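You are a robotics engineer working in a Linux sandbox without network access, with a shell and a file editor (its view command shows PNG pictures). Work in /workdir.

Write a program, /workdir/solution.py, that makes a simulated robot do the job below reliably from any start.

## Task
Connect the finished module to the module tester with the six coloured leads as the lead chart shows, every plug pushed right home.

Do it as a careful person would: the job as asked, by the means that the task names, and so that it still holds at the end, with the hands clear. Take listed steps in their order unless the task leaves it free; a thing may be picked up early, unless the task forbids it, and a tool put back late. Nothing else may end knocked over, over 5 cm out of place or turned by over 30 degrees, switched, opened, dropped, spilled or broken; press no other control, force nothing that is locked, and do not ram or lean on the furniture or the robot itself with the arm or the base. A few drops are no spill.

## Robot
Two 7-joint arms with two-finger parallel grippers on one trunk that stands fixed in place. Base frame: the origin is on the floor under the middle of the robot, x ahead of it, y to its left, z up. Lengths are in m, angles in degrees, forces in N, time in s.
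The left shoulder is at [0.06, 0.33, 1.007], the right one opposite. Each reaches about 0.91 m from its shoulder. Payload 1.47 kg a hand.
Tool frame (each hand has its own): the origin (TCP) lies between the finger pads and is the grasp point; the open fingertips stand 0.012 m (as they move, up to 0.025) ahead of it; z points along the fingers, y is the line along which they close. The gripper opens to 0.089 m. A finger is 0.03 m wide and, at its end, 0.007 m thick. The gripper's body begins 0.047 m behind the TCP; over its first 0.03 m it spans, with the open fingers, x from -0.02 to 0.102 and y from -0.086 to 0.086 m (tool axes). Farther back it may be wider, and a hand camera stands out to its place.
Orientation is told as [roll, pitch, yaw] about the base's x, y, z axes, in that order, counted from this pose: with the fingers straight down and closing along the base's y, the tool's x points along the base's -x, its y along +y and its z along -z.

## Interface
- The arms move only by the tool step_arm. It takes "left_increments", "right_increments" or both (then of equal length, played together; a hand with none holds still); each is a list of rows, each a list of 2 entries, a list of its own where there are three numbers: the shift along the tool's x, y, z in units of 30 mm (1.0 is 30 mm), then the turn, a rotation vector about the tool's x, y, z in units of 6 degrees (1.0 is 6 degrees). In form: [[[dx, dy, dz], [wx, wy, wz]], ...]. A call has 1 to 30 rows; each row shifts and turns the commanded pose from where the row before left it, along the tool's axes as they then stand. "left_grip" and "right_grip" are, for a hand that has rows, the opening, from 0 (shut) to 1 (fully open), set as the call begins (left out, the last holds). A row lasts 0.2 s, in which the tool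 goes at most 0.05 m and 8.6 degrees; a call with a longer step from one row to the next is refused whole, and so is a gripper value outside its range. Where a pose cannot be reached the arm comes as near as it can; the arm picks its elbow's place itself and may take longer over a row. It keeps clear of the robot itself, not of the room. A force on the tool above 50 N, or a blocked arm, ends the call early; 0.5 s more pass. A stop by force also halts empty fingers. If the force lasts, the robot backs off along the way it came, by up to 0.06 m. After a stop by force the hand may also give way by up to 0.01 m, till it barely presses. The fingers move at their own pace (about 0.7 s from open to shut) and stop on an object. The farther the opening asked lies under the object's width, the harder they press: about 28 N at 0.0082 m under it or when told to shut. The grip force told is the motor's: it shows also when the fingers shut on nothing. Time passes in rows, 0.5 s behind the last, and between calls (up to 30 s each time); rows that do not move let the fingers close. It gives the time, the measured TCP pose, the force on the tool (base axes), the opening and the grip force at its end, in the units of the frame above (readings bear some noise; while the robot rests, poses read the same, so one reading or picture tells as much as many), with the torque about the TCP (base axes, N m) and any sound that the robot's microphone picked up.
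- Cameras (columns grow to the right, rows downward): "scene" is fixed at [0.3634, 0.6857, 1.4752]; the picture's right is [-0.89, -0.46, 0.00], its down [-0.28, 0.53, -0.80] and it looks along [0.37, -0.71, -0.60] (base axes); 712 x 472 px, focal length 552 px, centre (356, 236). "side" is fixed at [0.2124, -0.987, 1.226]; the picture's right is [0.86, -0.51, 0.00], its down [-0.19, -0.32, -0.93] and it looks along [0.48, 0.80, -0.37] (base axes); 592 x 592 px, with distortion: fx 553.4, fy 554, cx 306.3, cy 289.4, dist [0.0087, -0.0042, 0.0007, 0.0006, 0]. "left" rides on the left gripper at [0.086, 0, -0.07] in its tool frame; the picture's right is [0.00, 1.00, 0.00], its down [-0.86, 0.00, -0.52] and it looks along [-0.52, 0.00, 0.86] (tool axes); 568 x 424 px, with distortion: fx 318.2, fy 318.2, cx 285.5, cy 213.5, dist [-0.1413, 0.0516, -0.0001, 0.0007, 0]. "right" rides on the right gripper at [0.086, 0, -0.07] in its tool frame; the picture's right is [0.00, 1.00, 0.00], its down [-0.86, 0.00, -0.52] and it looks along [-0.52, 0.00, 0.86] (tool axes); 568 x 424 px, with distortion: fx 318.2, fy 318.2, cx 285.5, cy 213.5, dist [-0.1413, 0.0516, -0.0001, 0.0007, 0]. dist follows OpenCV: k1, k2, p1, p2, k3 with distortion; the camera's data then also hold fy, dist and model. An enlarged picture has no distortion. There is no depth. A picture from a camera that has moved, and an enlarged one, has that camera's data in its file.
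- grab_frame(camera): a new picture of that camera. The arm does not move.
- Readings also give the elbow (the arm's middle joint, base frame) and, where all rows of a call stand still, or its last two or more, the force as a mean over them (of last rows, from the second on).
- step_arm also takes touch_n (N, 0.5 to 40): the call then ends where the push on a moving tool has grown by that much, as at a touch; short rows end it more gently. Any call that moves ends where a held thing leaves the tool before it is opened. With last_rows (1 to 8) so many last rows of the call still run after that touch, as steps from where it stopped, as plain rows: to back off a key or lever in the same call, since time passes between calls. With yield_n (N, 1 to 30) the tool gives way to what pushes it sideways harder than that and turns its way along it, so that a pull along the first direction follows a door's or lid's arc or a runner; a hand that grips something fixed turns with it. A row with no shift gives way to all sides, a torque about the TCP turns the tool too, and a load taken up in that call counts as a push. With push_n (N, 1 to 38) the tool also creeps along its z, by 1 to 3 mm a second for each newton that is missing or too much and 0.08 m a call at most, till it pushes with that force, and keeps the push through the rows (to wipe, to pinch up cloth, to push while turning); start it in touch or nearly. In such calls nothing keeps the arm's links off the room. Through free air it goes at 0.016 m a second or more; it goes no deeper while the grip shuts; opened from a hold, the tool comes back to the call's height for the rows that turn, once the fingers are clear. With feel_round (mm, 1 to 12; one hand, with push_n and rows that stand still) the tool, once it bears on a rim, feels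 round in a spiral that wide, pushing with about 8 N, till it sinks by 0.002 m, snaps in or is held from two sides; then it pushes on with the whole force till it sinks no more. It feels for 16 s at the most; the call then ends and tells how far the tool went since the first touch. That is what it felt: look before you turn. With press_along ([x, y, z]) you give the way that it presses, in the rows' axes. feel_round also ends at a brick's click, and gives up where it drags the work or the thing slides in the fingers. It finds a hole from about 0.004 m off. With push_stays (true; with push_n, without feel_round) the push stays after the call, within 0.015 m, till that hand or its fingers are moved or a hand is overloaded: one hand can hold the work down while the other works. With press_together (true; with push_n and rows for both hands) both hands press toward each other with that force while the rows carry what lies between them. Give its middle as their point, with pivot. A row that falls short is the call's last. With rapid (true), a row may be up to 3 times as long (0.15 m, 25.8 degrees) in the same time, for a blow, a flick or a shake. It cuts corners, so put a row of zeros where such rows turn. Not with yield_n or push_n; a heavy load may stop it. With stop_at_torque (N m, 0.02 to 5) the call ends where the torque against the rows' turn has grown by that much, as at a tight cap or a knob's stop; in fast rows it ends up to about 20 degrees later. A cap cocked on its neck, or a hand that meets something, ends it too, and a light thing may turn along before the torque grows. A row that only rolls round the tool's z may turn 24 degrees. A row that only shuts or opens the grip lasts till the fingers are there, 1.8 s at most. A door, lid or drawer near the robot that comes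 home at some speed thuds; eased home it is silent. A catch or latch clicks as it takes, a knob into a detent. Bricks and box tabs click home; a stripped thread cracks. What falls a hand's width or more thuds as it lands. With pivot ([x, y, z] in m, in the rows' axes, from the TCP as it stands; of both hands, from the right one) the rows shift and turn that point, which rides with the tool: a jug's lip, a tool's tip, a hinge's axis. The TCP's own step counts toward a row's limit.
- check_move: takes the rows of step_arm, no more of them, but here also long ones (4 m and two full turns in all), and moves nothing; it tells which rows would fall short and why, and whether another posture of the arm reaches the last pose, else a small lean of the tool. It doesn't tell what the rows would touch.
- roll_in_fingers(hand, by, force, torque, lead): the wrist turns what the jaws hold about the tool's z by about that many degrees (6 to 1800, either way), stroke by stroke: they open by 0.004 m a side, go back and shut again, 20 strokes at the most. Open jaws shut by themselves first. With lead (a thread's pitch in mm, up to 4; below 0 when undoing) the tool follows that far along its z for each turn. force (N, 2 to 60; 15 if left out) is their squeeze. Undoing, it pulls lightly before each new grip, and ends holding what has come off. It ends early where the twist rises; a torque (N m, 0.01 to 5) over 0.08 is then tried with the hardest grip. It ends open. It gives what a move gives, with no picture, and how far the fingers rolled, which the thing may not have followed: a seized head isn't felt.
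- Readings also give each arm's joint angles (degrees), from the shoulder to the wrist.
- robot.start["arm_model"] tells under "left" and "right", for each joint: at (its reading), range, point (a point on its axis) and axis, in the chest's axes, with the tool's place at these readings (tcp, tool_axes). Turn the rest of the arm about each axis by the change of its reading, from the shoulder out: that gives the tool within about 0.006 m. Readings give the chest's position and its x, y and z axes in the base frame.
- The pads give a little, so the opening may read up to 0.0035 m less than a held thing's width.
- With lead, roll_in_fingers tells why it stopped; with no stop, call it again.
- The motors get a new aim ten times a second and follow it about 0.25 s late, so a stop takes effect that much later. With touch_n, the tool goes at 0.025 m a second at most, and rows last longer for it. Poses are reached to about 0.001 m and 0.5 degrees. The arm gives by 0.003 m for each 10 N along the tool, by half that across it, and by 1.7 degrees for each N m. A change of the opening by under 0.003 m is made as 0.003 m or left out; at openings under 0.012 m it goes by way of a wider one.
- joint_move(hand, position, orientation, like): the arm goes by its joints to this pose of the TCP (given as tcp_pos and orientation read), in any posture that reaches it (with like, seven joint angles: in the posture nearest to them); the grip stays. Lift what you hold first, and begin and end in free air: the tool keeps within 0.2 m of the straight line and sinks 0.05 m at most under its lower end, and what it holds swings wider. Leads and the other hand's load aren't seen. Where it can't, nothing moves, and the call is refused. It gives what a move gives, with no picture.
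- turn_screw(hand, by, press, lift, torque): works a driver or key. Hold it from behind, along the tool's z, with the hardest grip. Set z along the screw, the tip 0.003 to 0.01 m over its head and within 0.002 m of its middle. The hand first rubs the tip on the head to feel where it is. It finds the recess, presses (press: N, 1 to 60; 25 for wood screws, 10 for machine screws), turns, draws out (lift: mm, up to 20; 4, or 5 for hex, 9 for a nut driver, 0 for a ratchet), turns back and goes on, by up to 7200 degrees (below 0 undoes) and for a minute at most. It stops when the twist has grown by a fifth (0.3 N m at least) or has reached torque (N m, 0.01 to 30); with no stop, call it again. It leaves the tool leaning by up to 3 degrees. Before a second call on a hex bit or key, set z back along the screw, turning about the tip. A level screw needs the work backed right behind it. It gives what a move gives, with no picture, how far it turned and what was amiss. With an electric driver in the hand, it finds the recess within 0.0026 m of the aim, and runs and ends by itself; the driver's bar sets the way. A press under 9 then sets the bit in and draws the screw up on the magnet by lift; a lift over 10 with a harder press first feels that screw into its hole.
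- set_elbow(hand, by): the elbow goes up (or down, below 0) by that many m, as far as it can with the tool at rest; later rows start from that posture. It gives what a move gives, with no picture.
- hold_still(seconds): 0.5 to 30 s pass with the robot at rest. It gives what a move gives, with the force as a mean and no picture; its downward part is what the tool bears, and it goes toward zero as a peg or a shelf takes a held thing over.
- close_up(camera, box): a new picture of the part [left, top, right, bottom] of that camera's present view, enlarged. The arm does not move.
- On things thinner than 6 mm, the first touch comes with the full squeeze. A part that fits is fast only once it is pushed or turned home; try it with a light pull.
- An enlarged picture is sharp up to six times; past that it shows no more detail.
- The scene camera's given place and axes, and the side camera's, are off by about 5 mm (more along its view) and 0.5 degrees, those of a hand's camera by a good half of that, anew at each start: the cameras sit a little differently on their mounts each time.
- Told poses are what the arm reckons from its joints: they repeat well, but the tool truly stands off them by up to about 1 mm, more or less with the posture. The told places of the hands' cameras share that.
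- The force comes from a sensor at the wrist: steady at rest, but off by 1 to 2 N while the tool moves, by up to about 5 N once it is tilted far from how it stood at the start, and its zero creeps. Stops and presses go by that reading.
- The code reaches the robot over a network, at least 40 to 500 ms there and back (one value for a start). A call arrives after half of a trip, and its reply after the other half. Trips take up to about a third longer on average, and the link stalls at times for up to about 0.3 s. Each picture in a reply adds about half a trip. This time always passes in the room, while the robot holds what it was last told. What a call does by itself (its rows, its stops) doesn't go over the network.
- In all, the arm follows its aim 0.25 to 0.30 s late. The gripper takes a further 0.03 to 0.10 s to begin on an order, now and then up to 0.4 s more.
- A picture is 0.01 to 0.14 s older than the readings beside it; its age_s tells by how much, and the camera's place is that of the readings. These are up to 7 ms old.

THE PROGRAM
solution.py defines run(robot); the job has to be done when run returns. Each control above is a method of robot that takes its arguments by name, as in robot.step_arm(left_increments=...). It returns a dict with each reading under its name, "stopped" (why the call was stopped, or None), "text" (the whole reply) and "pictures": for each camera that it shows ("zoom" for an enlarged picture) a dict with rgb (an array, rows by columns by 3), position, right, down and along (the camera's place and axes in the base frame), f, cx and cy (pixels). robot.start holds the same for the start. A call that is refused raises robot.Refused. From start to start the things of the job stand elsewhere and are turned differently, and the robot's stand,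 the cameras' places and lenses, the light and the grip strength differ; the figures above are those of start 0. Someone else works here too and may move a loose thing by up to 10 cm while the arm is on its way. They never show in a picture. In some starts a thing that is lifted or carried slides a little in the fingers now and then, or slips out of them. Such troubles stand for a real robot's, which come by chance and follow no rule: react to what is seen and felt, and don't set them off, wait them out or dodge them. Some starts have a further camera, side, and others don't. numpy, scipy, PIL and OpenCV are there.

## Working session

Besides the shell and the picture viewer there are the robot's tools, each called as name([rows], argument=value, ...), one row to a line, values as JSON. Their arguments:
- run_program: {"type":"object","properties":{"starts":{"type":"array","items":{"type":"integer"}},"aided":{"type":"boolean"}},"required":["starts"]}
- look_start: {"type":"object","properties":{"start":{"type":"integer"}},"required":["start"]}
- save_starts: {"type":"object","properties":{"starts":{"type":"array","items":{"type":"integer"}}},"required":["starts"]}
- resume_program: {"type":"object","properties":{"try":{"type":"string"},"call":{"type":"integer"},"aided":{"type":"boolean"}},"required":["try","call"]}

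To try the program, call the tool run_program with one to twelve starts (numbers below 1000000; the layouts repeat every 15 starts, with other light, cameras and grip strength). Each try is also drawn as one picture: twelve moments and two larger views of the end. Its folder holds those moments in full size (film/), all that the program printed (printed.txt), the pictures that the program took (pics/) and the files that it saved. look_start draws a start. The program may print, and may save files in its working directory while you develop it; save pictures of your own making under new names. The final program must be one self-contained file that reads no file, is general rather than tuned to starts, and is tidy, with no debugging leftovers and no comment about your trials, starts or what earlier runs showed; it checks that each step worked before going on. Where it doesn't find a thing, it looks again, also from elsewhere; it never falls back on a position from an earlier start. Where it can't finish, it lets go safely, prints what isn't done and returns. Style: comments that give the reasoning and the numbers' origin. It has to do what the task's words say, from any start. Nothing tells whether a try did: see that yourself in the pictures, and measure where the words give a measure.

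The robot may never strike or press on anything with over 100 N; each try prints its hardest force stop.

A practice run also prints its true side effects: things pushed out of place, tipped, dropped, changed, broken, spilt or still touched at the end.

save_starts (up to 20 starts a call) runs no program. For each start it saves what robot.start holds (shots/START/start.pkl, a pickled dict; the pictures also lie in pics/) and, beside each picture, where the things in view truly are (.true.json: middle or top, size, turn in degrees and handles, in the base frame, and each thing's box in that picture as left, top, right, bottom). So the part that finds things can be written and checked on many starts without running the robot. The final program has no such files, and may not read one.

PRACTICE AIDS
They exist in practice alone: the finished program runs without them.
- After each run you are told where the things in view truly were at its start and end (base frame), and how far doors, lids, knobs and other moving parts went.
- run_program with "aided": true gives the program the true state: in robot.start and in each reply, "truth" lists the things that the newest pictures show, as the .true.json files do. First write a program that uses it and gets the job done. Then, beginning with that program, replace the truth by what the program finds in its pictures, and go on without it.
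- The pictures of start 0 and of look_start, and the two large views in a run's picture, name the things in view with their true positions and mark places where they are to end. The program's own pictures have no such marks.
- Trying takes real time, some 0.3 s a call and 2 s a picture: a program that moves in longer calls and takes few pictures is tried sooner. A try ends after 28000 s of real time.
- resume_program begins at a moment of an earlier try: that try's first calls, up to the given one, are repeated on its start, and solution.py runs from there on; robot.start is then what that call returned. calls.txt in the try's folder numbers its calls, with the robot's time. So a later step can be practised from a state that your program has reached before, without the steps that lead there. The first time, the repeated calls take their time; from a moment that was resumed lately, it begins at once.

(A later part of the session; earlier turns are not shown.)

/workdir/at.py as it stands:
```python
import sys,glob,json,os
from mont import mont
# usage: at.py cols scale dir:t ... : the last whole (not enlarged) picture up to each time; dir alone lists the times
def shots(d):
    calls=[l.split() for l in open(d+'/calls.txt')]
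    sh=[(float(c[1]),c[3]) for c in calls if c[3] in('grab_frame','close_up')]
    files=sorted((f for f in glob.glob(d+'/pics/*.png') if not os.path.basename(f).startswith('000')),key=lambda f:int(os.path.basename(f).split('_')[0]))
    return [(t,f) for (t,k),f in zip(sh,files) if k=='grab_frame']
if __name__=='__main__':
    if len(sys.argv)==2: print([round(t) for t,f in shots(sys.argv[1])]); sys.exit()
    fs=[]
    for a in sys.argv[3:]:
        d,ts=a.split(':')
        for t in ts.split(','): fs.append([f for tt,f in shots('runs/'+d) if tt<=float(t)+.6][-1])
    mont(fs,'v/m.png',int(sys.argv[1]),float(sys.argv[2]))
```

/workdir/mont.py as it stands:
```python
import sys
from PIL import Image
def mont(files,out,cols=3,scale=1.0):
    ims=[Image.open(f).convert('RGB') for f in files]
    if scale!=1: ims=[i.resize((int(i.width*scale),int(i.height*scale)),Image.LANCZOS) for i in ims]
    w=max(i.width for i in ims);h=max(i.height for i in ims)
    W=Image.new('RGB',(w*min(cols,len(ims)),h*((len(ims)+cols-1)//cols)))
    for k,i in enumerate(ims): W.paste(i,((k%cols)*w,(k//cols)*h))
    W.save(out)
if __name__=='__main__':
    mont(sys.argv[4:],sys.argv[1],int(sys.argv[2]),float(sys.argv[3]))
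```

run_program(starts=[45,31,49,41,57,54,50,59,52,55])

```text
start 45: the program ran to its end; ended at 1806 s after 769 calls; force stops 0; side effects: none; picture: runs/030_start45/film.png
truly, at the start (base frame, m): black test lead middle [0.645, 0.029, 0.743]; black test plug middle [0.639, -0.101, 0.747], turned 160.0 degrees; black test plug middle [0.586, -0.082, 0.747], turned 160.0 degrees; blue test lead middle [0.79, 0.343, 0.743]; blue test plug middle [0.913, 0.308, 0.747], turned -119.0 degrees; blue test plug middle [0.887, 0.259, 0.747], turned -119.0 degrees; green test lead middle [0.614, -0.412, 0.745]; green test plug middle [0.74, -0.418, 0.747], turned -102.0 degrees; green test plug middle [0.73, -0.472, 0.747], turned -104.0 degrees; yellow test lead middle [0.608, 0.215, 0.743]; yellow test plug middle [0.734, 0.241, 0.747], turned -91.0 degrees; yellow test plug middle [0.733, 0.185, 0.747], turned -91.0 degrees; red test lead middle [0.721, -0.57, 0.743]; red test plug middle [0.84, -0.521, 0.747], turned -80.0 degrees; red test plug middle [0.849, -0.577, 0.747], turned -80.0 degrees; white test lead middle [0.566, -0.29, 0.744]
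truly, at the end (base frame, m): black test lead middle [0.585, -0.057, 0.771]; black test plug middle [0.675, 0.097, 0.785], turned -92.0 degrees; black test plug middle [0.676, -0.208, 0.785], turned -90.0 degrees; blue test lead middle [0.583, -0.091, 0.769]; blue test plug middle [0.673, 0.059, 0.785], turned -92.0 degrees; blue test plug middle [0.676, -0.246, 0.785], turned -90.0 degrees; green test lead middle [0.583, -0.128, 0.771]; green test plug middle [0.676, -0.284, 0.785], turned 90.0 degrees; green test plug middle [0.672, 0.021, 0.785], turned 88.0 degrees; yellow test lead middle [0.582, -0.168, 0.765]; yellow test plug middle [0.67, -0.016, 0.785], turned -92.0 degrees; yellow test plug middle [0.676, -0.322, 0.785], turned -90.0 degrees; red test lead middle [0.581, -0.208, 0.769]; red test plug middle [0.668, -0.054, 0.785], turned -93.0 degrees; red test plug middle [0.676, -0.36, 0.785], turned -90.0 degrees; white test lead middle [0.551, -0.132, 0.756]
   99 s  Lifting the green lead clear of the others.
   99 s  The right hand takes the green plug for the module by its body, to lay it at [ 0.833 -0.459].
  230 s  The right hand takes the black plug for the module by its body, to lay it at [0.614 0.058].
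  287 s  The left hand takes the black plug for the module by its rear, to plug it in.
  354 s  The right hand takes the black plug for the tester by its body, to lay it at [ 0.612 -0.005].
  412 s  The right hand takes the white plug for the module by its body, to lay it at [ 0.603 -0.152].
  462 s  The right hand takes the white plug for the module by its rear, to plug it in.
  530 s  The right hand takes the white plug for the tester by its rear, to plug it in.
  608 s  The right hand takes the black plug for the tester by its rear, to plug it in.
  687 s  The right hand takes the green plug for the module by its body, to lay it at [ 0.61 -0.04].
  769 s  The left hand takes the green plug for the module by its rear, to plug it in.
  833 s  The right hand takes the green plug for the tester by its rear, to plug it in.
  915 s  The left hand takes the yellow plug for the tester by its body, to lay it at [ 0.628 -0.131].
  987 s  The right hand takes the yellow plug for the module by its rear, to plug it in.
 1049 s  Looking again: the yellow plug sits badly in the fingers.
 1078 s  The right hand takes the yellow plug for the module by its rear, to plug it in.
 1153 s  The right hand takes the yellow plug for the tester by its rear, to plug it in.
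 1228 s  The yellow plug stands 6.3 mm out of the tester: pushing it again.
 1270 s  The left hand takes the blue plug for the tester by its body, to lay it at [ 0.595 -0.047].
 1343 s  The left hand takes the blue plug for the module by its rear, to plug it in.
 1417 s  The right hand takes the blue plug for the tester by its rear, to plug it in.
 1492 s  The right hand takes the red plug for the module by its body, to lay it at [ 0.618 -0.138].
 1567 s  The right hand takes the red plug for the tester by its body, to lay it at [ 0.618 -0.397].
 1623 s  The right hand takes the red plug for the tester by its rear, to plug it in.
 1696 s  The left hand takes the red plug for the module by its rear, to plug it in.
 1806 s  All twelve plugs were seen right home; the widest gap is 0.4 mm.

start 31: the program ran to its end; ended at 1664 s after 720 calls; force stops 1, the hardest at 64 N; side effects: none; picture: runs/030_start31/film.png
truly, at the start (base frame, m): black test lead middle [0.544, 0.189, 0.743]; black test plug middle [0.628, 0.092, 0.747], turned -151.0 degrees; black test plug middle [0.579, 0.066, 0.747], turned -151.0 degrees; blue test lead middle [0.639, 0.469, 0.743]; blue test plug middle [0.768, 0.469, 0.747], turned -103.0 degrees; blue test plug middle [0.755, 0.415, 0.747], turned -103.0 degrees; green test lead middle [0.712, -0.387, 0.743]; green test plug middle [0.827, -0.331, 0.747], turned -77.0 degrees; green test plug middle [0.84, -0.385, 0.747], turned -78.0 degrees; yellow test lead middle [0.683, 0.317, 0.743]; yellow test plug middle [0.805, 0.357, 0.747], turned -85.0 degrees; yellow test plug middle [0.81, 0.301, 0.747], turned -85.0 degrees; red test lead middle [0.635, -0.47, 0.743]; red test plug middle [0.752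, -0.42, 0.747], turned -81.0 degrees; red test plug middle [0.763, -0.468, 0.747], turned -77.0 degrees; white test lead middle [0.575, -0.212, 0.743]
truly, at the end (base frame, m): black test lead middle [0.603, 0.035, 0.765]; black test plug middle [0.695, 0.199, 0.785], turned -87.0 degrees; black test plug middle [0.674, -0.131, 0.785], turned -89.0 degrees; blue test lead middle [0.603, -0.002, 0.771]; blue test plug middle [0.697, 0.162, 0.785], turned -87.0 degrees; blue test plug middle [0.675, -0.169, 0.785], turned -88.0 degrees; green test lead middle [0.605, -0.04, 0.77]; green test plug middle [0.698, 0.124, 0.785], turned -87.0 degrees; green test plug middle [0.677, -0.207, 0.785], turned -88.0 degrees; yellow test lead middle [0.606, -0.075, 0.769]; yellow test plug middle [0.7, 0.086, 0.785], turned -87.0 degrees; yellow test plug middle [0.678, -0.245, 0.785], turned -88.0 degrees; red test lead middle [0.608, -0.116, 0.773]; red test plug middle [0.701, 0.048, 0.785], turned -88.0 degrees; red test plug middle [0.679, -0.283, 0.785], turned -88.0 degrees; white test lead middle [0.57, -0.027, 0.756]
arm did not get there (stopped in row 9 (right hand): the force on the tool passed its limit at 64 N (the readings are from after the stop); the commanded pose is now the measured one).
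  154 s  The left hand takes the white plug for the module by its rear, to plug it in.
  227 s  The right hand takes the white plug for the tester by its rear, to plug it in.
  304 s  The right hand takes the black plug for the tester by its rear, to plug it in.
  379 s  The left hand takes the black plug for the module by its rear, to plug it in.
  465 s  The right hand takes the green plug for the module by its body, to lay it at [0.641 0.058].
  541 s  The left hand takes the green plug for the module by its rear, to plug it in.
  610 s  The right hand takes the green plug for the tester by its rear, to plug it in.
  696 s  The left hand takes the yellow plug for the tester by its body, to lay it at [ 0.643 -0.019].
  768 s  The left hand takes the yellow plug for the module by its rear, to plug it in.
  864 s  The right hand takes the yellow plug for the tester by its body, to lay it at [ 0.634 -0.054].
  918 s  The right hand takes the yellow plug for the tester by its rear, to plug it in.
 1010 s  The left hand takes the blue plug for the tester by its rear, to lay it at [0.663 0.044].
 1076 s  The left hand takes the blue plug for the module by its rear, to plug it in.
 1151 s  The left hand takes the blue plug for the tester by its cone, to lay it at [ 0.634 -0.054].
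 1165 s  Looking again: the blue plug needs another grip.
 1176 s  The left hand takes the blue plug for the tester by its cone, to lay it at [ 0.634 -0.054].
 1197 s  Looking again: the blue plug was not gripped cleanly.
 1200 s  The left hand takes the blue plug for the tester by its cone, to lay it at [ 0.634 -0.054].
 1260 s  The right hand takes the blue plug for the tester by its cone, to lay it at [ 0.653 -0.019].
 1274 s  Looking again: the blue plug needs another grip.
 1286 s  The right hand takes the blue plug for the tester by its cone, to lay it at [ 0.653 -0.019].
 1335 s  The right hand takes the blue plug for the tester by its rear, to plug it in.
 1412 s  The right hand takes the red plug for the module by its rear, to lay it at [ 0.663 -0.019].
 1476 s  The right hand takes the red plug for the tester by its rear, to plug it in.
 1550 s  The left hand takes the red plug for the module by its rear, to plug it in.
 1664 s  All twelve plugs were seen right home; the widest gap is 0.0 mm.

start 49: the program ran to its end; ended at 1565 s after 712 calls; force stops 0; side effects: none; picture: runs/030_start49/film.png
truly, at the start (base frame, m): black test lead middle [0.609, 0.154, 0.743]; black test plug middle [0.639, 0.029, 0.747], turned -179.0 degrees; black test plug middle [0.583, 0.028, 0.747], turned -179.0 degrees; blue test lead middle [0.597, 0.326, 0.743]; blue test plug middle [0.689, 0.416, 0.747], turned -58.0 degrees; blue test plug middle [0.718, 0.369, 0.747], turned -58.0 degrees; green test lead middle [0.697, -0.378, 0.743]; green test plug middle [0.819, -0.338, 0.747], turned -84.0 degrees; green test plug middle [0.824, -0.393, 0.747], turned -84.0 degrees; yellow test lead middle [0.68, 0.325, 0.747]; yellow test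 plug middle [0.803, 0.359, 0.747], turned -89.0 degrees; yellow test plug middle [0.804, 0.304, 0.747], turned -89.0 degrees; red test lead middle [0.723, -0.455, 0.743]; red test plug middle [0.851, -0.446, 0.747], turned -99.0 degrees; red test plug middle [0.842, -0.501, 0.747], turned -99.0 degrees; white test lead middle [0.604, -0.248, 0.743]
truly, at the end (base frame, m): black test lead middle [0.564, 0.057, 0.765]; black test plug middle [0.655, 0.206, 0.785], turned -88.0 degrees; black test plug middle [0.661, -0.092, 0.785], turned -100.0 degrees; blue test lead middle [0.559, 0.024, 0.767]; blue test plug middle [0.656, 0.168, 0.785], turned -88.0 degrees; blue test plug middle [0.655, -0.129, 0.785], turned -100.0 degrees; green test lead middle [0.556, -0.014, 0.766]; green test plug middle [0.657, 0.13, 0.785], turned -88.0 degrees; green test plug middle [0.649, -0.167, 0.785], turned -100.0 degrees; yellow test lead middle [0.551, -0.05, 0.77]; yellow test plug middle [0.657, 0.092, 0.785], turned -88.0 degrees; yellow test plug middle [0.642, -0.204, 0.785], turned -100.0 degrees; red test lead middle [0.551, -0.086, 0.768]; red test plug middle [0.658, 0.055, 0.785], turned -89.0 degrees; red test plug middle [0.636, -0.242, 0.785], turned -100.0 degrees; white test lead middle [0.543, -0.02, 0.757]
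   99 s  The left hand takes the black plug for the module by its body, to lay it at [0.597 0.17 ].
  151 s  The left hand takes the black plug for the module by its rear, to plug it in.
  232 s  The right hand takes the white plug for the module by its body, to lay it at [ 0.604 -0.054].
  289 s  The left hand takes the white plug for the module by its rear, to plug it in.
  355 s  The right hand takes the white plug for the tester by its rear, to plug it in.
  427 s  The right hand takes the black plug for the tester by its rear, to plug it in.
  503 s  The right hand takes the green plug for the module by its body, to lay it at [0.584 0.065].
  583 s  The right hand takes the green plug for the tester by its pin, to lay it at [ 0.579 -0.229].
  640 s  The right hand takes the green plug for the tester by its rear, to plug it in.
  709 s  The left hand takes the green plug for the module by its rear, to plug it in.
  781 s  The left hand takes the yellow plug for the tester by its body, to lay it at [ 0.611 -0.019].
  855 s  The left hand takes the yellow plug for the module by its body, to lay it at [0.582 0.261].
  909 s  The left hand takes the yellow plug for the module by its rear, to plug it in.
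  979 s  The right hand takes the yellow plug for the tester by its rear, to plug it in.
 1054 s  The left hand takes the blue plug for the tester by its body, to lay it at [ 0.611 -0.019].
 1124 s  The left hand takes the blue plug for the module by its rear, to plug it in.
 1188 s  The right hand takes the blue plug for the tester by its rear, to plug it in.
 1259 s  The right hand takes the red plug for the module by its body, to lay it at [ 0.601 -0.019].
 1336 s  The right hand takes the red plug for the tester by its body, to lay it at [ 0.564 -0.278].
 1388 s  The right hand takes the red plug for the tester by its rear, to plug it in.
 1458 s  The left hand takes the red plug for the module by its rear, to plug it in.
 1565 s  All twelve plugs were seen right home; the widest gap is 0.1 mm.

start 41: the program ran to its end; ended at 1385 s after 690 calls; force stops 0; side effects: none; picture: runs/030_start41/film.png
truly, at the start (base frame, m): black test lead middle [0.611, 0.186, 0.743]; black test plug middle [0.651, 0.064, 0.747], turned -174.0 degrees; black test plug middle [0.595, 0.059, 0.747], turned -174.0 degrees; blue test lead middle [0.736, 0.381, 0.745]; blue test plug middle [0.847, 0.448, 0.747], turned -69.0 degrees; blue test plug middle [0.861, 0.398, 0.747], turned -70.0 degrees; green test lead middle [0.564, -0.415, 0.743]; green test plug middle [0.648, -0.318, 0.747], turned -53.0 degrees; green test plug middle [0.682, -0.363, 0.747], turned -53.0 degrees; yellow test lead middle [0.711, 0.339, 0.743]; yellow test plug middle [0.838, 0.322, 0.747], turned -109.0 degrees; yellow test plug middle [0.82, 0.269, 0.747], turned -110.0 degrees; red test lead middle [0.761, -0.357, 0.743]; red test plug middle [0.881, -0.385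, 0.747], turned -116.0 degrees; red test plug middle [0.856, -0.435, 0.747], turned -116.0 degrees; white test lead middle [0.552, -0.197, 0.743]
truly, at the end (base frame, m): black test lead middle [0.572, 0.052, 0.764]; black test plug middle [0.674, 0.205, 0.785], turned -88.0 degrees; black test plug middle [0.65, -0.102, 0.785], turned -91.0 degrees; blue test lead middle [0.571, 0.018, 0.77]; blue test plug middle [0.675, 0.167, 0.785], turned -88.0 degrees; blue test plug middle [0.65, -0.14, 0.785], turned -90.0 degrees; green test lead middle [0.571, -0.022, 0.768]; green test plug middle [0.676, 0.129, 0.785], turned -88.0 degrees; green test plug middle [0.65, -0.178, 0.785], turned -91.0 degrees; yellow test lead middle [0.571, -0.058, 0.768]; yellow test plug middle [0.677, 0.091, 0.785], turned -88.0 degrees; red test lead middle [0.571, -0.1, 0.772]; red test plug middle [0.678, 0.053, 0.785], turned -89.0 degrees; red test plug middle [0.65, -0.254, 0.785], turned -90.0 degrees; white test lead middle [0.545, -0.013, 0.756]; white test plug middle [0.679, 0.015, 0.785], turned -89.0 degrees
   84 s  The left hand takes the white plug for the module by its rear, to plug it in.
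  147 s  The right hand takes the white plug for the tester by its rear, to plug it in.
  211 s  The right hand takes the black plug for the tester by its rear, to plug it in.
  276 s  The left hand takes the black plug for the module by its rear, to plug it in.
  343 s  The right hand takes the green plug for the module by its body, to lay it at [0.604 0.066].
  419 s  The right hand takes the green plug for the tester by its body, to lay it at [ 0.592 -0.214].
  467 s  The right hand takes the green plug for the tester by its rear, to plug it in.
  540 s  The left hand takes the green plug for the module by its rear, to plug it in.
  605 s  The left hand takes the yellow plug for the tester by its body, to lay it at [ 0.603 -0.018].
  683 s  The left hand takes the yellow plug for the module by its pin, to lay it at [0.601 0.262].
  707 s  Looking again: the yellow plug was not gripped cleanly.
  718 s  The left hand takes the yellow plug for the module by its pin, to lay it at [0.601 0.262].
  764 s  The left hand takes the yellow plug for the module by its rear, to plug it in.
  827 s  The right hand takes the yellow plug for the tester by its rear, to plug it in.
  896 s  The left hand takes the blue plug for the tester by its body, to lay it at [ 0.613 -0.018].
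  968 s  The left hand takes the blue plug for the module by its rear, to plug it in.
 1031 s  The right hand takes the blue plug for the tester by its rear, to plug it in.
 1097 s  The right hand takes the red plug for the module by its body, to lay it at [ 0.613 -0.018].
 1174 s  The right hand takes the red plug for the tester by its body, to lay it at [ 0.592 -0.284].
 1225 s  The right hand takes the red plug for the tester by its rear, to plug it in.
 1291 s  The left hand takes the red plug for the module by its rear, to plug it in.
 1385 s  All twelve plugs were seen right home; the widest gap is 0.1 mm.

start 57: the program ran to its end; ended at 1626 s after 737 calls; force stops 0; side effects: none; picture: runs/030_start57/film.png
truly, at the start (base frame, m): black test lead middle [0.623, 0.154, 0.743]; black test plug middle [0.599, 0.028, 0.747], turned 157.0 degrees; black test plug middle [0.547, 0.05, 0.747], turned 157.0 degrees; blue test lead middle [0.559, 0.431, 0.743]; blue test plug middle [0.683, 0.462, 0.747], turned -89.0 degrees; blue test plug middle [0.684, 0.406, 0.747], turned -89.0 degrees; green test lead middle [0.728, -0.406, 0.743]; green test plug middle [0.844, -0.354, 0.747], turned -75.0 degrees; green test plug middle [0.859, -0.408, 0.747], turned -75.0 degrees; yellow test lead middle [0.551, 0.311, 0.743]; yellow test plug middle [0.678, 0.332, 0.747], turned -93.0 degrees; yellow test plug middle [0.675, 0.277, 0.747], turned -93.0 degrees; red test lead middle [0.608, -0.494, 0.743]; red test plug middle [0.728, -0.447, 0.747], turned -81.0 degrees; red test plug middle [0.736, -0.502, 0.747], turned -81.0 degrees; white test lead middle [0.537, -0.225, 0.743]
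truly, at the end (base frame, m): black test lead middle [0.599, 0.038, 0.771]; black test plug middle [0.658, -0.117, 0.785], turned -89.0 degrees; black test plug middle [0.677, 0.19, 0.785], turned -89.0 degrees; blue test lead middle [0.578, 0.002, 0.767]; blue test plug middle [0.678, 0.152, 0.785], turned -89.0 degrees; blue test plug middle [0.659, -0.155, 0.785], turned -89.0 degrees; green test lead middle [0.578, -0.036, 0.767]; green test plug middle [0.678, 0.114, 0.785], turned -89.0 degrees; green test plug middle [0.66, -0.193, 0.785], turned -89.0 degrees; yellow test lead middle [0.58, -0.073, 0.766]; yellow test plug middle [0.679, 0.076, 0.785], turned -89.0 degrees; yellow test plug middle [0.661, -0.231, 0.785], turned -89.0 degrees; red test lead middle [0.58, -0.115, 0.769]; red test plug middle [0.679, 0.038, 0.785], turned -89.0 degrees; red test plug middle [0.663, -0.269, 0.785], turned -88.0 degrees; white test lead middle [0.55, -0.029, 0.755]
   96 s  The left hand takes the black plug for the module by its body, to lay it at [0.619 0.15 ].
  149 s  The left hand takes the black plug for the module by its rear, to plug it in.
  212 s  The left hand takes the white plug for the module by its rear, to plug it in.
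  281 s  The right hand takes the white plug for the tester by its rear, to plug it in.
  353 s  The right hand takes the black plug for the tester by its rear, to plug it in.
  426 s  The right hand takes the green plug for the module by its body, to lay it at [0.64  0.038].
  630 s  The right hand takes the green plug for the tester by its body, to lay it at [ 0.604 -0.256].
  672 s  Looking again: the green plug slipped out of the fingers.
  706 s  The right hand takes the green plug for the tester by its rear, to plug it in.
  782 s  The left hand takes the green plug for the module by its body, to lay it at [0.64  0.073].
  836 s  The left hand takes the green plug for the module by its rear, to plug it in.
  904 s  The left hand takes the yellow plug for the tester by its body, to lay it at [ 0.584 -0.025].
  965 s  The left hand takes the yellow plug for the module by its rear, to plug it in.
 1039 s  The right hand takes the yellow plug for the tester by its rear, to plug it in.
 1111 s  The left hand takes the blue plug for the tester by its body, to lay it at [0.63  0.031].
 1178 s  The left hand takes the blue plug for the module by its rear, to plug it in.
 1255 s  The right hand takes the blue plug for the tester by its rear, to plug it in.
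 1329 s  The right hand takes the red plug for the module by its body, to lay it at [ 0.584 -0.039].
 1398 s  The right hand takes the red plug for the tester by its rear, to plug it in.
 1475 s  The left hand takes the red plug for the module by its rear, to plug it in.
 1546 s  The red plug stands 4.9 mm out of the module: pushing it again.
 1626 s  All twelve plugs were seen right home; the widest gap is -0.1 mm.

start 54: the program ran to its end; ended at 3455 s after 1544 calls; force stops 0; side effects: none; picture: runs/030_start54/film.png
truly, at the start (base frame, m): black test lead middle [0.56, 0.122, 0.743]; black test plug middle [0.612, 0.004, 0.747], turned -169.0 degrees; black test plug middle [0.557, -0.007, 0.747], turned -169.0 degrees; blue test lead middle [0.753, 0.401, 0.743]; blue test plug middle [0.869, 0.456, 0.747], turned -77.0 degrees; blue test plug middle [0.881, 0.402, 0.747], turned -77.0 degrees; green test lead middle [0.536, -0.354, 0.743]; green test plug middle [0.66, -0.319, 0.747], turned -86.0 degrees; green test plug middle [0.663, -0.376, 0.747], turned -87.0 degrees; yellow test lead middle [0.779, 0.265, 0.743]; yellow test plug middle [0.874, 0.346, 0.747], turned -56.0 degrees; yellow test plug middle [0.906, 0.301, 0.747], turned -56.0 degrees; red test lead middle [0.769, -0.406, 0.743]; red test plug middle [0.886, -0.353, 0.747], turned -78.0 degrees; red test plug middle [0.897, -0.408, 0.747], turned -78.0 degrees; white test lead middle [0.633, -0.254, 0.743]
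truly, at the end (base frame, m): black test lead middle [0.571, 0.02, 0.765]; black test plug middle [0.64, 0.187, 0.785], turned -83.0 degrees; black test plug middle [0.676, -0.108, 0.785], turned -90.0 degrees; blue test lead middle [0.565, -0.005, 0.765]; blue test plug middle [0.644, 0.149, 0.785], turned -84.0 degrees; blue test plug middle [0.676, -0.146, 0.785], turned -90.0 degrees; green test lead middle [0.572, -0.042, 0.763]; green test plug middle [0.648, 0.112, 0.785], turned -84.0 degrees; green test plug middle [0.676, -0.184, 0.785], turned -90.0 degrees; yellow test lead middle [0.574, -0.069, 0.762]; yellow test plug middle [0.652, 0.074, 0.785], turned -84.0 degrees; yellow test plug middle [0.676, -0.222, 0.785], turned -90.0 degrees; red test lead middle [0.579, -0.12, 0.774]; red test plug middle [0.676, -0.26, 0.785], turned -90.0 degrees; red test plug middle [0.656, 0.036, 0.785], turned -84.0 degrees; white test lead middle [0.555, -0.043, 0.769]
t in.
 2084 s  Looking again: the red plug did not get there.
 2114 s  The left hand takes the red plug for the module by its rear, to plug it in.
 2144 s  Looking again: the red plug did not get there.
 2153 s  Lifting the red lead clear of the others.
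 2153 s  The right hand takes the red plug for the tester by its rear, to lay it at [ 0.747 -0.375].
 2251 s  The right hand takes the red plug for the module by its body, to lay it at [ 0.612 -0.035].
 2318 s  The right hand takes the red plug for the tester by its rear, to plug it in.
 2389 s  The left hand takes the red plug for the module by its rear, to plug it in.
 2422 s  Looking again: the red plug did not get there.
 2450 s  The left hand takes the red plug for the module by its rear, to plug it in.
 2485 s  Looking again: the red plug did not get there.
 2493 s  Lifting the red lead clear of the others.
 2493 s  The right hand takes the red plug for the tester by its rear, to lay it at [ 0.747 -0.375].
 2593 s  The right hand takes the red plug for the module by its body, to lay it at [ 0.612 -0.042].
 2661 s  The right hand takes the red plug for the tester by its rear, to plug it in.
 2731 s  The left hand takes the red plug for the module by its rear, to plug it in.
 2762 s  Looking again: the red plug did not get there.
 2789 s  The left hand takes the red plug for the module by its rear, to plug it in.
 2820 s  Looking again: the red plug did not get there.
 2844 s  Looking again: the red plug is not in the module.
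 2905 s  The left hand takes the red plug for the module by its rear, to plug it in.
 2941 s  Looking again: the red plug did not get there.
 2968 s  The left hand takes the red plug for the module by its rear, to plug it in.
 3000 s  Looking again: the red plug did not get there.
 3008 s  Lifting the red lead clear of the others.
 3008 s  The right hand takes the red plug for the tester by its rear, to lay it at [ 0.747 -0.39 ].
 3108 s  The right hand takes the red plug for the module by its body, to lay it at [ 0.612 -0.042].
 3175 s  The right hand takes the red plug for the tester by its rear, to plug it in.
 3246 s  The left hand takes the red plug for the module by its rear, to plug it in.
 3288 s  Looking again: the red plug did not get there.
 3318 s  The left hand takes the red plug for the module by its rear, to plug it in.
 3393 s  The white plug stands 2.3 mm out of the module: pushing it again.
 3455 s  All twelve plugs were seen right home; the widest gap is 0.5 mm.

start 50: the program ran to its end; ended at 1795 s after 742 calls; force stops 0; side effects: none; picture: runs/030_start50/film.png
truly, at the start (base frame, m): black test lead middle [0.663, 0.184, 0.743]; black test plug middle [0.644, 0.055, 0.747], turned 159.0 degrees; black test plug middle [0.593, 0.078, 0.747], turned 158.0 degrees; blue test lead middle [0.676, 0.436, 0.743]; blue test plug middle [0.786, 0.507, 0.747], turned -69.0 degrees; blue test plug middle [0.8, 0.456, 0.747], turned -71.0 degrees; green test lead middle [0.592, -0.332, 0.746]; green test plug middle [0.71, -0.283, 0.748], turned -85.0 degrees; green test plug middle [0.722, -0.356, 0.748], turned -98.0 degrees; yellow test lead middle [0.642, 0.384, 0.744]; yellow test plug middle [0.771, 0.381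, 0.747], turned -97.0 degrees; yellow test plug middle [0.758, 0.333, 0.747], turned -102.0 degrees; red test lead middle [0.677, -0.4, 0.743]; red test plug middle [0.805, -0.391, 0.747], turned -98.0 degrees; red test plug middle [0.797, -0.447, 0.747], turned -98.0 degrees; white test lead middle [0.599, -0.295, 0.745]
truly, at the end (base frame, m): black test lead middle [0.594, 0.097, 0.767]; black test plug middle [0.705, 0.242, 0.785], turned -75.0 degrees; black test plug middle [0.671, -0.052, 0.785], turned -90.0 degrees; blue test lead middle [0.595, 0.063, 0.768]; blue test plug middle [0.708, 0.204, 0.785], turned -85.0 degrees; blue test plug middle [0.671, -0.09, 0.785], turned -90.0 degrees; green test lead middle [0.598, 0.024, 0.769]; green test plug middle [0.672, -0.128, 0.785], turned 90.0 degrees; green test plug middle [0.712, 0.166, 0.785], turned 95.0 degrees; yellow test lead middle [0.599, -0.013, 0.766]; yellow test plug middle [0.715, 0.128, 0.785], turned -85.0 degrees; yellow test plug middle [0.672, -0.166, 0.785], turned -90.0 degrees; red test lead middle [0.599, -0.053, 0.771]; red test plug middle [0.718, 0.09, 0.785], turned -85.0 degrees; red test plug middle [0.672, -0.204, 0.785], turned -90.0 degrees; white test lead middle [0.581, 0.044, 0.758]
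   97 s  Lifting the green lead clear of the others.
   97 s  The right hand takes the green plug for the module by its body, to lay it at [ 0.838 -0.318].
  234 s  The left hand takes the black plug for the module by its body, to lay it at [0.635 0.202].
  291 s  The left hand takes the black plug for the module by its rear, to plug it in.
  365 s  The left hand takes the black plug for the tester by its body, to lay it at [0.653 0.139].
  421 s  The right hand takes the white plug for the module by its body, to lay it at [ 0.613 -0.057].
  483 s  The left hand takes the white plug for the module by its rear, to plug it in.
  556 s  The right hand takes the white plug for the tester by its rear, to plug it in.
  650 s  The left hand takes the black plug for the tester by its body, to lay it at [0.598 0.027].
  714 s  The right hand takes the black plug for the tester by its rear, to plug it in.
  788 s  The right hand takes the green plug for the module by its body, to lay it at [0.656 0.111].
  872 s  The right hand takes the green plug for the tester by its body, to lay it at [ 0.615 -0.19 ].
  934 s  The right hand takes the green plug for the tester by its rear, to plug it in.
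 1002 s  The left hand takes the green plug for the module by its rear, to plug it in.
 1077 s  The left hand takes the yellow plug for the tester by its body, to lay it at [0.633 0.027].
 1145 s  The left hand takes the yellow plug for the module by its rear, to plug it in.
 1232 s  The right hand takes the yellow plug for the tester by its rear, to plug it in.
 1308 s  The left hand takes the blue plug for the tester by its body, to lay it at [0.633 0.027].
 1384 s  The left hand takes the blue plug for the module by its rear, to plug it in.
 1461 s  The right hand takes the blue plug for the tester by its rear, to plug it in.
 1533 s  The right hand takes the red plug for the module by its body, to lay it at [0.633 0.027].
 1610 s  The right hand takes the red plug for the tester by its rear, to plug it in.
 1679 s  The left hand takes the red plug for the module by its rear, to plug it in.
 1794 s  All twelve plugs were seen right home; the widest gap is 0.3 mm.

start 59: the program ran to its end; ended at 1777 s after 743 calls; force stops 0; side effects: none; picture: runs/030_start59/film.png
truly, at the start (base frame, m): black test lead middle [0.589, 0.272, 0.743]; black test plug middle [0.594, 0.155, 0.747], turned 157.0 degrees; black test plug middle [0.542, 0.177, 0.747], turned 157.0 degrees; blue test lead middle [0.652, 0.529, 0.743]; blue test plug middle [0.781, 0.525, 0.747], turned -105.0 degrees; blue test plug middle [0.767, 0.471, 0.747], turned -105.0 degrees; green test lead middle [0.748, -0.31, 0.743]; green test plug middle [0.865, -0.256, 0.747], turned -77.0 degrees; green test plug middle [0.877, -0.311, 0.747], turned -78.0 degrees; yellow test lead middle [0.66, 0.378, 0.743]; yellow test plug middle [0.779, 0.429, 0.747], turned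 -79.0 degrees; yellow test plug middle [0.789, 0.374, 0.747], turned -79.0 degrees; red test lead middle [0.609, -0.447, 0.743]; red test plug middle [0.714, -0.372, 0.747], turned -67.0 degrees; red test plug middle [0.736, -0.424, 0.747], turned -67.0 degrees; white test lead middle [0.566, -0.132, 0.743]
truly, at the end (base frame, m): black test lead middle [0.608, 0.135, 0.786]; black test plug middle [0.672, -0.004, 0.785], turned -93.0 degrees; black test plug middle [0.634, 0.29, 0.785], turned -87.0 degrees; blue test lead middle [0.557, 0.101, 0.768]; blue test plug middle [0.635, 0.252, 0.785], turned -88.0 degrees; blue test plug middle [0.67, -0.042, 0.785], turned -93.0 degrees; green test lead middle [0.557, 0.061, 0.765]; green test plug middle [0.636, 0.214, 0.785], turned -88.0 degrees; green test plug middle [0.669, -0.08, 0.785], turned -93.0 degrees; yellow test lead middle [0.557, 0.026, 0.768]; yellow test plug middle [0.667, -0.118, 0.785], turned 87.0 degrees; yellow test plug middle [0.637, 0.176, 0.785], turned 92.0 degrees; red test lead middle [0.556, -0.014, 0.768]; red test plug middle [0.639, 0.138, 0.785], turned -88.0 degrees; red test plug middle [0.666, -0.156, 0.785], turned -93.0 degrees; white test lead middle [0.538, 0.057, 0.755]
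  102 s  Lifting the yellow lead clear of the others.
  102 s  The left hand takes the yellow plug for the module by its body, to lay it at [0.761 0.392].
  235 s  The left hand takes the white plug for the module by its rear, to plug it in.
  325 s  The left hand takes the white plug for the tester by its rear, to plug it in.
  411 s  The left hand takes the black plug for the module by its body, to lay it at [0.577 0.236].
  460 s  The left hand takes the black plug for the module by its rear, to plug it in.
  540 s  The left hand takes the black plug for the tester by its body, to lay it at [0.564 0.159].
  595 s  The right hand takes the black plug for the tester by its rear, to plug it in.
  673 s  The right hand takes the green plug for the module by its body, to lay it at [0.567 0.061].
  751 s  The right hand takes the green plug for the tester by its body, to lay it at [ 0.607 -0.142].
  815 s  The right hand takes the green plug for the tester by its rear, to plug it in.
  883 s  The left hand takes the green plug for the module by its rear, to plug it in.
  958 s  The left hand takes the yellow plug for the tester by its body, to lay it at [0.567 0.061].
 1023 s  The left hand takes the yellow plug for the module by its rear, to plug it in.
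 1103 s  The right hand takes the yellow plug for the tester by its rear, to plug it in.
 1160 s  Looking again: the yellow plug sits badly in the fingers.
 1165 s  The right hand takes the yellow plug for the tester by its rear, to plug it in.
 1240 s  The left hand takes the blue plug for the tester by its body, to lay it at [0.582 0.061].
 1316 s  The left hand takes the blue plug for the module by its body, to lay it at [0.561 0.355].
 1367 s  The left hand takes the blue plug for the module by its rear, to plug it in.
 1441 s  The right hand takes the blue plug for the tester by its rear, to plug it in.
 1529 s  The right hand takes the red plug for the module by its body, to lay it at [0.592 0.061].
 1600 s  The right hand takes the red plug for the tester by its rear, to plug it in.
 1669 s  The left hand takes the red plug for the module by its rear, to plug it in.
 1777 s  All twelve plugs were seen right home; the widest gap is 0.4 mm.

start 52: the program ran to its end; ended at 1655 s after 760 calls; force stops 0; side effects: none; picture: runs/030_start52/film.png
truly, at the start (base frame, m): black test lead middle [0.597, 0.219, 0.744]; black test plug middle [0.634, 0.101, 0.747], turned -176.0 degrees; black test plug middle [0.579, 0.087, 0.747], turned -179.0 degrees; blue test lead middle [0.786, 0.271, 0.743]; blue test plug middle [0.89, 0.342, 0.747], turned -63.0 degrees; blue test plug middle [0.915, 0.291, 0.747], turned -63.0 degrees; green test lead middle [0.654, -0.342, 0.743]; green test plug middle [0.781, -0.323, 0.747], turned -94.0 degrees; green test plug middle [0.777, -0.378, 0.747], turned -92.0 degrees; yellow test lead middle [0.56, 0.345, 0.743]; yellow test plug middle [0.689, 0.338, 0.747], turned -106.0 degrees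; yellow test plug middle [0.672, 0.287, 0.748], turned -101.0 degrees; red test lead middle [0.583, -0.475, 0.743]; red test plug middle [0.701, -0.425, 0.747], turned -80.0 degrees; red test plug middle [0.711, -0.481, 0.747], turned -80.0 degrees; white test lead middle [0.583, -0.291, 0.744]
truly, at the end (base frame, m): black test lead middle [0.585, 0.03, 0.771]; black test plug middle [0.66, 0.195, 0.785], turned -86.0 degrees; black test plug middle [0.676, -0.114, 0.785], turned -85.0 degrees; blue test lead middle [0.587, 0.003, 0.775]; blue test plug middle [0.663, 0.157, 0.785], turned 95.0 degrees; blue test plug middle [0.68, -0.152, 0.785], turned 94.0 degrees; green test lead middle [0.591, -0.045, 0.766]; green test plug middle [0.683, -0.19, 0.785], turned 95.0 degrees; green test plug middle [0.665, 0.119, 0.785], turned -86.0 degrees; yellow test lead middle [0.599, -0.075, 0.774]; yellow test plug middle [0.686, -0.228, 0.785], turned 95.0 degrees; yellow test plug middle [0.668, 0.081, 0.785], turned -86.0 degrees; red test lead middle [0.59, -0.117, 0.771]; red test plug middle [0.671, 0.044, 0.785], turned -86.0 degrees; red test plug middle [0.689, -0.266, 0.785], turned -85.0 degrees; white test lead middle [0.554, -0.04, 0.755]
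   93 s  Lifting the yellow lead clear of the others.
   93 s  The left hand takes the yellow plug for the module by its body, to lay it at [0.787 0.357].
  178 s  Lifting the green lead clear of the others.
  178 s  The right hand takes the green plug for the module by its body, to lay it at [ 0.827 -0.365].
  303 s  The right hand takes the white plug for the module by its body, to lay it at [ 0.615 -0.083].
  357 s  The left hand takes the white plug for the module by its rear, to plug it in.
  419 s  The right hand takes the white plug for the tester by its rear, to plug it in.
  488 s  The left hand takes the black plug for the tester by its body, to lay it at [ 0.603 -0.139].
  538 s  The right hand takes the black plug for the tester by its rear, to plug it in.
  599 s  The left hand takes the black plug for the module by its rear, to plug it in.
  667 s  The right hand takes the green plug for the module by its body, to lay it at [0.61 0.05].
  740 s  The left hand takes the green plug for the module by its rear, to plug it in.
  802 s  The right hand takes the green plug for the tester by its rear, to plug it in.
  864 s  The left hand takes the blue plug for the tester by its body, to lay it at [0.623 0.036].
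  939 s  The left hand takes the blue plug for the module by its cone, to lay it at [0.587 0.253].
  994 s  The left hand takes the blue plug for the module by its rear, to plug it in.
 1066 s  The blue plug stands 4.2 mm out of the module: pushing it again.
 1104 s  The right hand takes the blue plug for the tester by its rear, to plug it in.
 1172 s  The left hand takes the yellow plug for the tester by its body, to lay it at [ 0.635 -0.034].
 1240 s  The left hand takes the yellow plug for the module by its rear, to plug it in.
 1324 s  The right hand takes the yellow plug for the tester by its rear, to plug it in.
 1391 s  The right hand takes the red plug for the module by its body, to lay it at [ 0.635 -0.041].
 1456 s  The right hand takes the red plug for the tester by its rear, to plug it in.
 1522 s  The left hand takes the red plug for the module by its rear, to plug it in.
 1586 s  The red plug stands 2.8 mm out of the module: pushing it again.
 1655 s  All twelve plugs were seen right home; the widest gap is 0.1 mm.

start 55: the program ran to its end; ended at 1333 s after 661 calls; force stops 0; side effects: none; picture: runs/030_start55/film.png
truly, at the start (base frame, m): black test lead middle [0.557, 0.082, 0.743]; black test plug middle [0.594, -0.041, 0.747], turned -176.0 degrees; black test plug middle [0.538, -0.045, 0.747], turned -176.0 degrees; blue test lead middle [0.663, 0.364, 0.744]; blue test plug middle [0.786, 0.404, 0.747], turned -83.0 degrees; blue test plug middle [0.789, 0.349, 0.748], turned -86.0 degrees; green test lead middle [0.715, -0.38, 0.743]; green test plug middle [0.844, -0.385, 0.747], turned -105.0 degrees; green test plug middle [0.829, -0.44, 0.747], turned -105.0 degrees; yellow test lead middle [0.751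, 0.301, 0.743]; yellow test plug middle [0.876, 0.271, 0.747], turned -116.0 degrees; yellow test plug middle [0.851, 0.22, 0.747], turned -117.0 degrees; red test lead middle [0.638, -0.466, 0.743]; red test plug middle [0.764, -0.49, 0.747], turned -113.0 degrees; red test plug middle [0.741, -0.542, 0.747], turned -113.0 degrees; white test lead middle [0.563, -0.287, 0.743]
truly, at the end (base frame, m): black test lead middle [0.572, -0.002, 0.767]; black test plug middle [0.672, 0.142, 0.785], turned -87.0 degrees; black test plug middle [0.663, -0.152, 0.785], turned -92.0 degrees; blue test lead middle [0.571, -0.04, 0.768]; blue test plug middle [0.673, 0.104, 0.785], turned -88.0 degrees; blue test plug middle [0.662, -0.19, 0.785], turned -92.0 degrees; green test lead middle [0.571, -0.08, 0.767]; green test plug middle [0.675, 0.066, 0.785], turned -88.0 degrees; green test plug middle [0.661, -0.228, 0.785], turned -92.0 degrees; yellow test lead middle [0.572, -0.114, 0.768]; yellow test plug middle [0.676, 0.028, 0.785], turned -88.0 degrees; yellow test plug middle [0.66, -0.266, 0.785], turned -92.0 degrees; red test lead middle [0.572, -0.155, 0.77]; red test plug middle [0.677, -0.009, 0.785], turned -88.0 degrees; red test plug middle [0.659, -0.304, 0.785], turned -91.0 degrees; white test lead middle [0.551, -0.069, 0.757]
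   91 s  The left hand takes the black plug for the module by its body, to lay it at [0.614 0.101].
  136 s  The left hand takes the black plug for the module by its rear, to plug it in.
  199 s  The right hand takes the black plug for the tester by its body, to lay it at [0.615 0.038].
  252 s  The left hand takes the white plug for the module by its rear, to plug it in.
  315 s  The right hand takes the white plug for the tester by its rear, to plug it in.
  381 s  The right hand takes the black plug for the tester by its rear, to plug it in.
  449 s  The right hand takes the green plug for the module by its body, to lay it at [0.601 0.01 ].
  519 s  The right hand takes the green plug for the tester by its rear, to plug it in.
  581 s  The left hand takes the green plug for the module by its rear, to plug it in.
  644 s  The left hand takes the yellow plug for the tester by its body, to lay it at [ 0.606 -0.074].
  713 s  The left hand takes the yellow plug for the module by its body, to lay it at [0.598 0.199].
  766 s  The left hand takes the yellow plug for the module by its rear, to plug it in.
  831 s  The right hand takes the yellow plug for the tester by its rear, to plug it in.
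  900 s  The left hand takes the blue plug for the tester by its body, to lay it at [ 0.627 -0.011].
  966 s  The left hand takes the blue plug for the module by its rear, to plug it in.
 1033 s  The right hand takes the blue plug for the tester by its rear, to plug it in.
 1102 s  The right hand takes the red plug for the module by its body, to lay it at [ 0.626 -0.074].
 1172 s  The right hand takes the red plug for the tester by its rear, to plug it in.
 1230 s  The right hand takes the red plug for the module by its rear, to plug it in.
 1333 s  All twelve plugs were seen right home; the widest gap is 0.8 mm.
```

```bash
cd /workdir; cmp solution.py old/src030/solution.py && echo same; head -3 runs/030_start31/printed.txt | cut -c1-260; sed -n 1,60p runs/030_start31/calls.txt | cut -c1-110 | sed -n 22,50p; grep -h -c "slipped" runs/030_*/printed.txt | tr '\n' ' '; grep -H "slid by" runs/030_*/printed.txt; python at.py runs/030_start31 | cut -c1-160; python - <<'E'
from at import shots
from mont import mont
fs=[]
for s in (45,31,49,41,57,54,50,59,52,55):
    sh=shots(f'runs/030_start{s}')
    fs+= [sh[-2][1], sh[-1][1]]
mont(fs,'v/end.png',5,0.62)
sh=shots('runs/030_start31')
mont([f for t,f in sh[6:14]],'v/m.png',4,0.7)
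print([round(t) for t,f in sh[6:14]])
E
```

```text
same
   40 s  Looking again: the right arm did not get there (stopped in row 9 (right hand): the force on the tool passed its limit at 64 N (the readings are from after the stop); the commanded pose is now the measured one).
  154 s  The left hand takes the white plug for the module by its rear, to plug it in.
  227 s  The right hand takes the white plug for the tester by its rear, to plug it in.
22 41.0 s joint_move
23 43.7 s joint_move
24 46.9 s step_arm
25 47.2 s grab_frame
26 49.6 s step_arm
27 50.0 s grab_frame
28 52.4 s step_arm
29 52.7 s grab_frame
30 55.1 s step_arm
31 55.5 s grab_frame
32 58.6 s step_arm
33 59.0 s grab_frame
34 61.4 s step_arm
35 61.7 s grab_frame
36 63.9 s step_arm
37 64.2 s grab_frame
38 67.4 s step_arm
39 69.0 s joint_move
40 72.3 s step_arm
41 72.6 s grab_frame
42 75.0 s step_arm
43 75.3 s grab_frame
44 77.8 s step_arm
45 78.1 s grab_frame
46 80.5 s step_arm
47 80.8 s grab_frame
48 83.9 s step_arm
49 84.2 s grab_frame
50 86.5 s step_arm
0 0 0 0 0 0 0 0 1 0 [12, 15, 18, 20, 24, 26, 29, 37, 47, 50, 53, 56, 59, 62, 64, 73, 75, 78, 81, 84, 87, 89, 99, 103, 107, 118, 122, 126, 138, 148, 227, 297, 379, 461, 466, 541, 61
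[29, 37, 47, 50, 53, 56, 59, 62]
```

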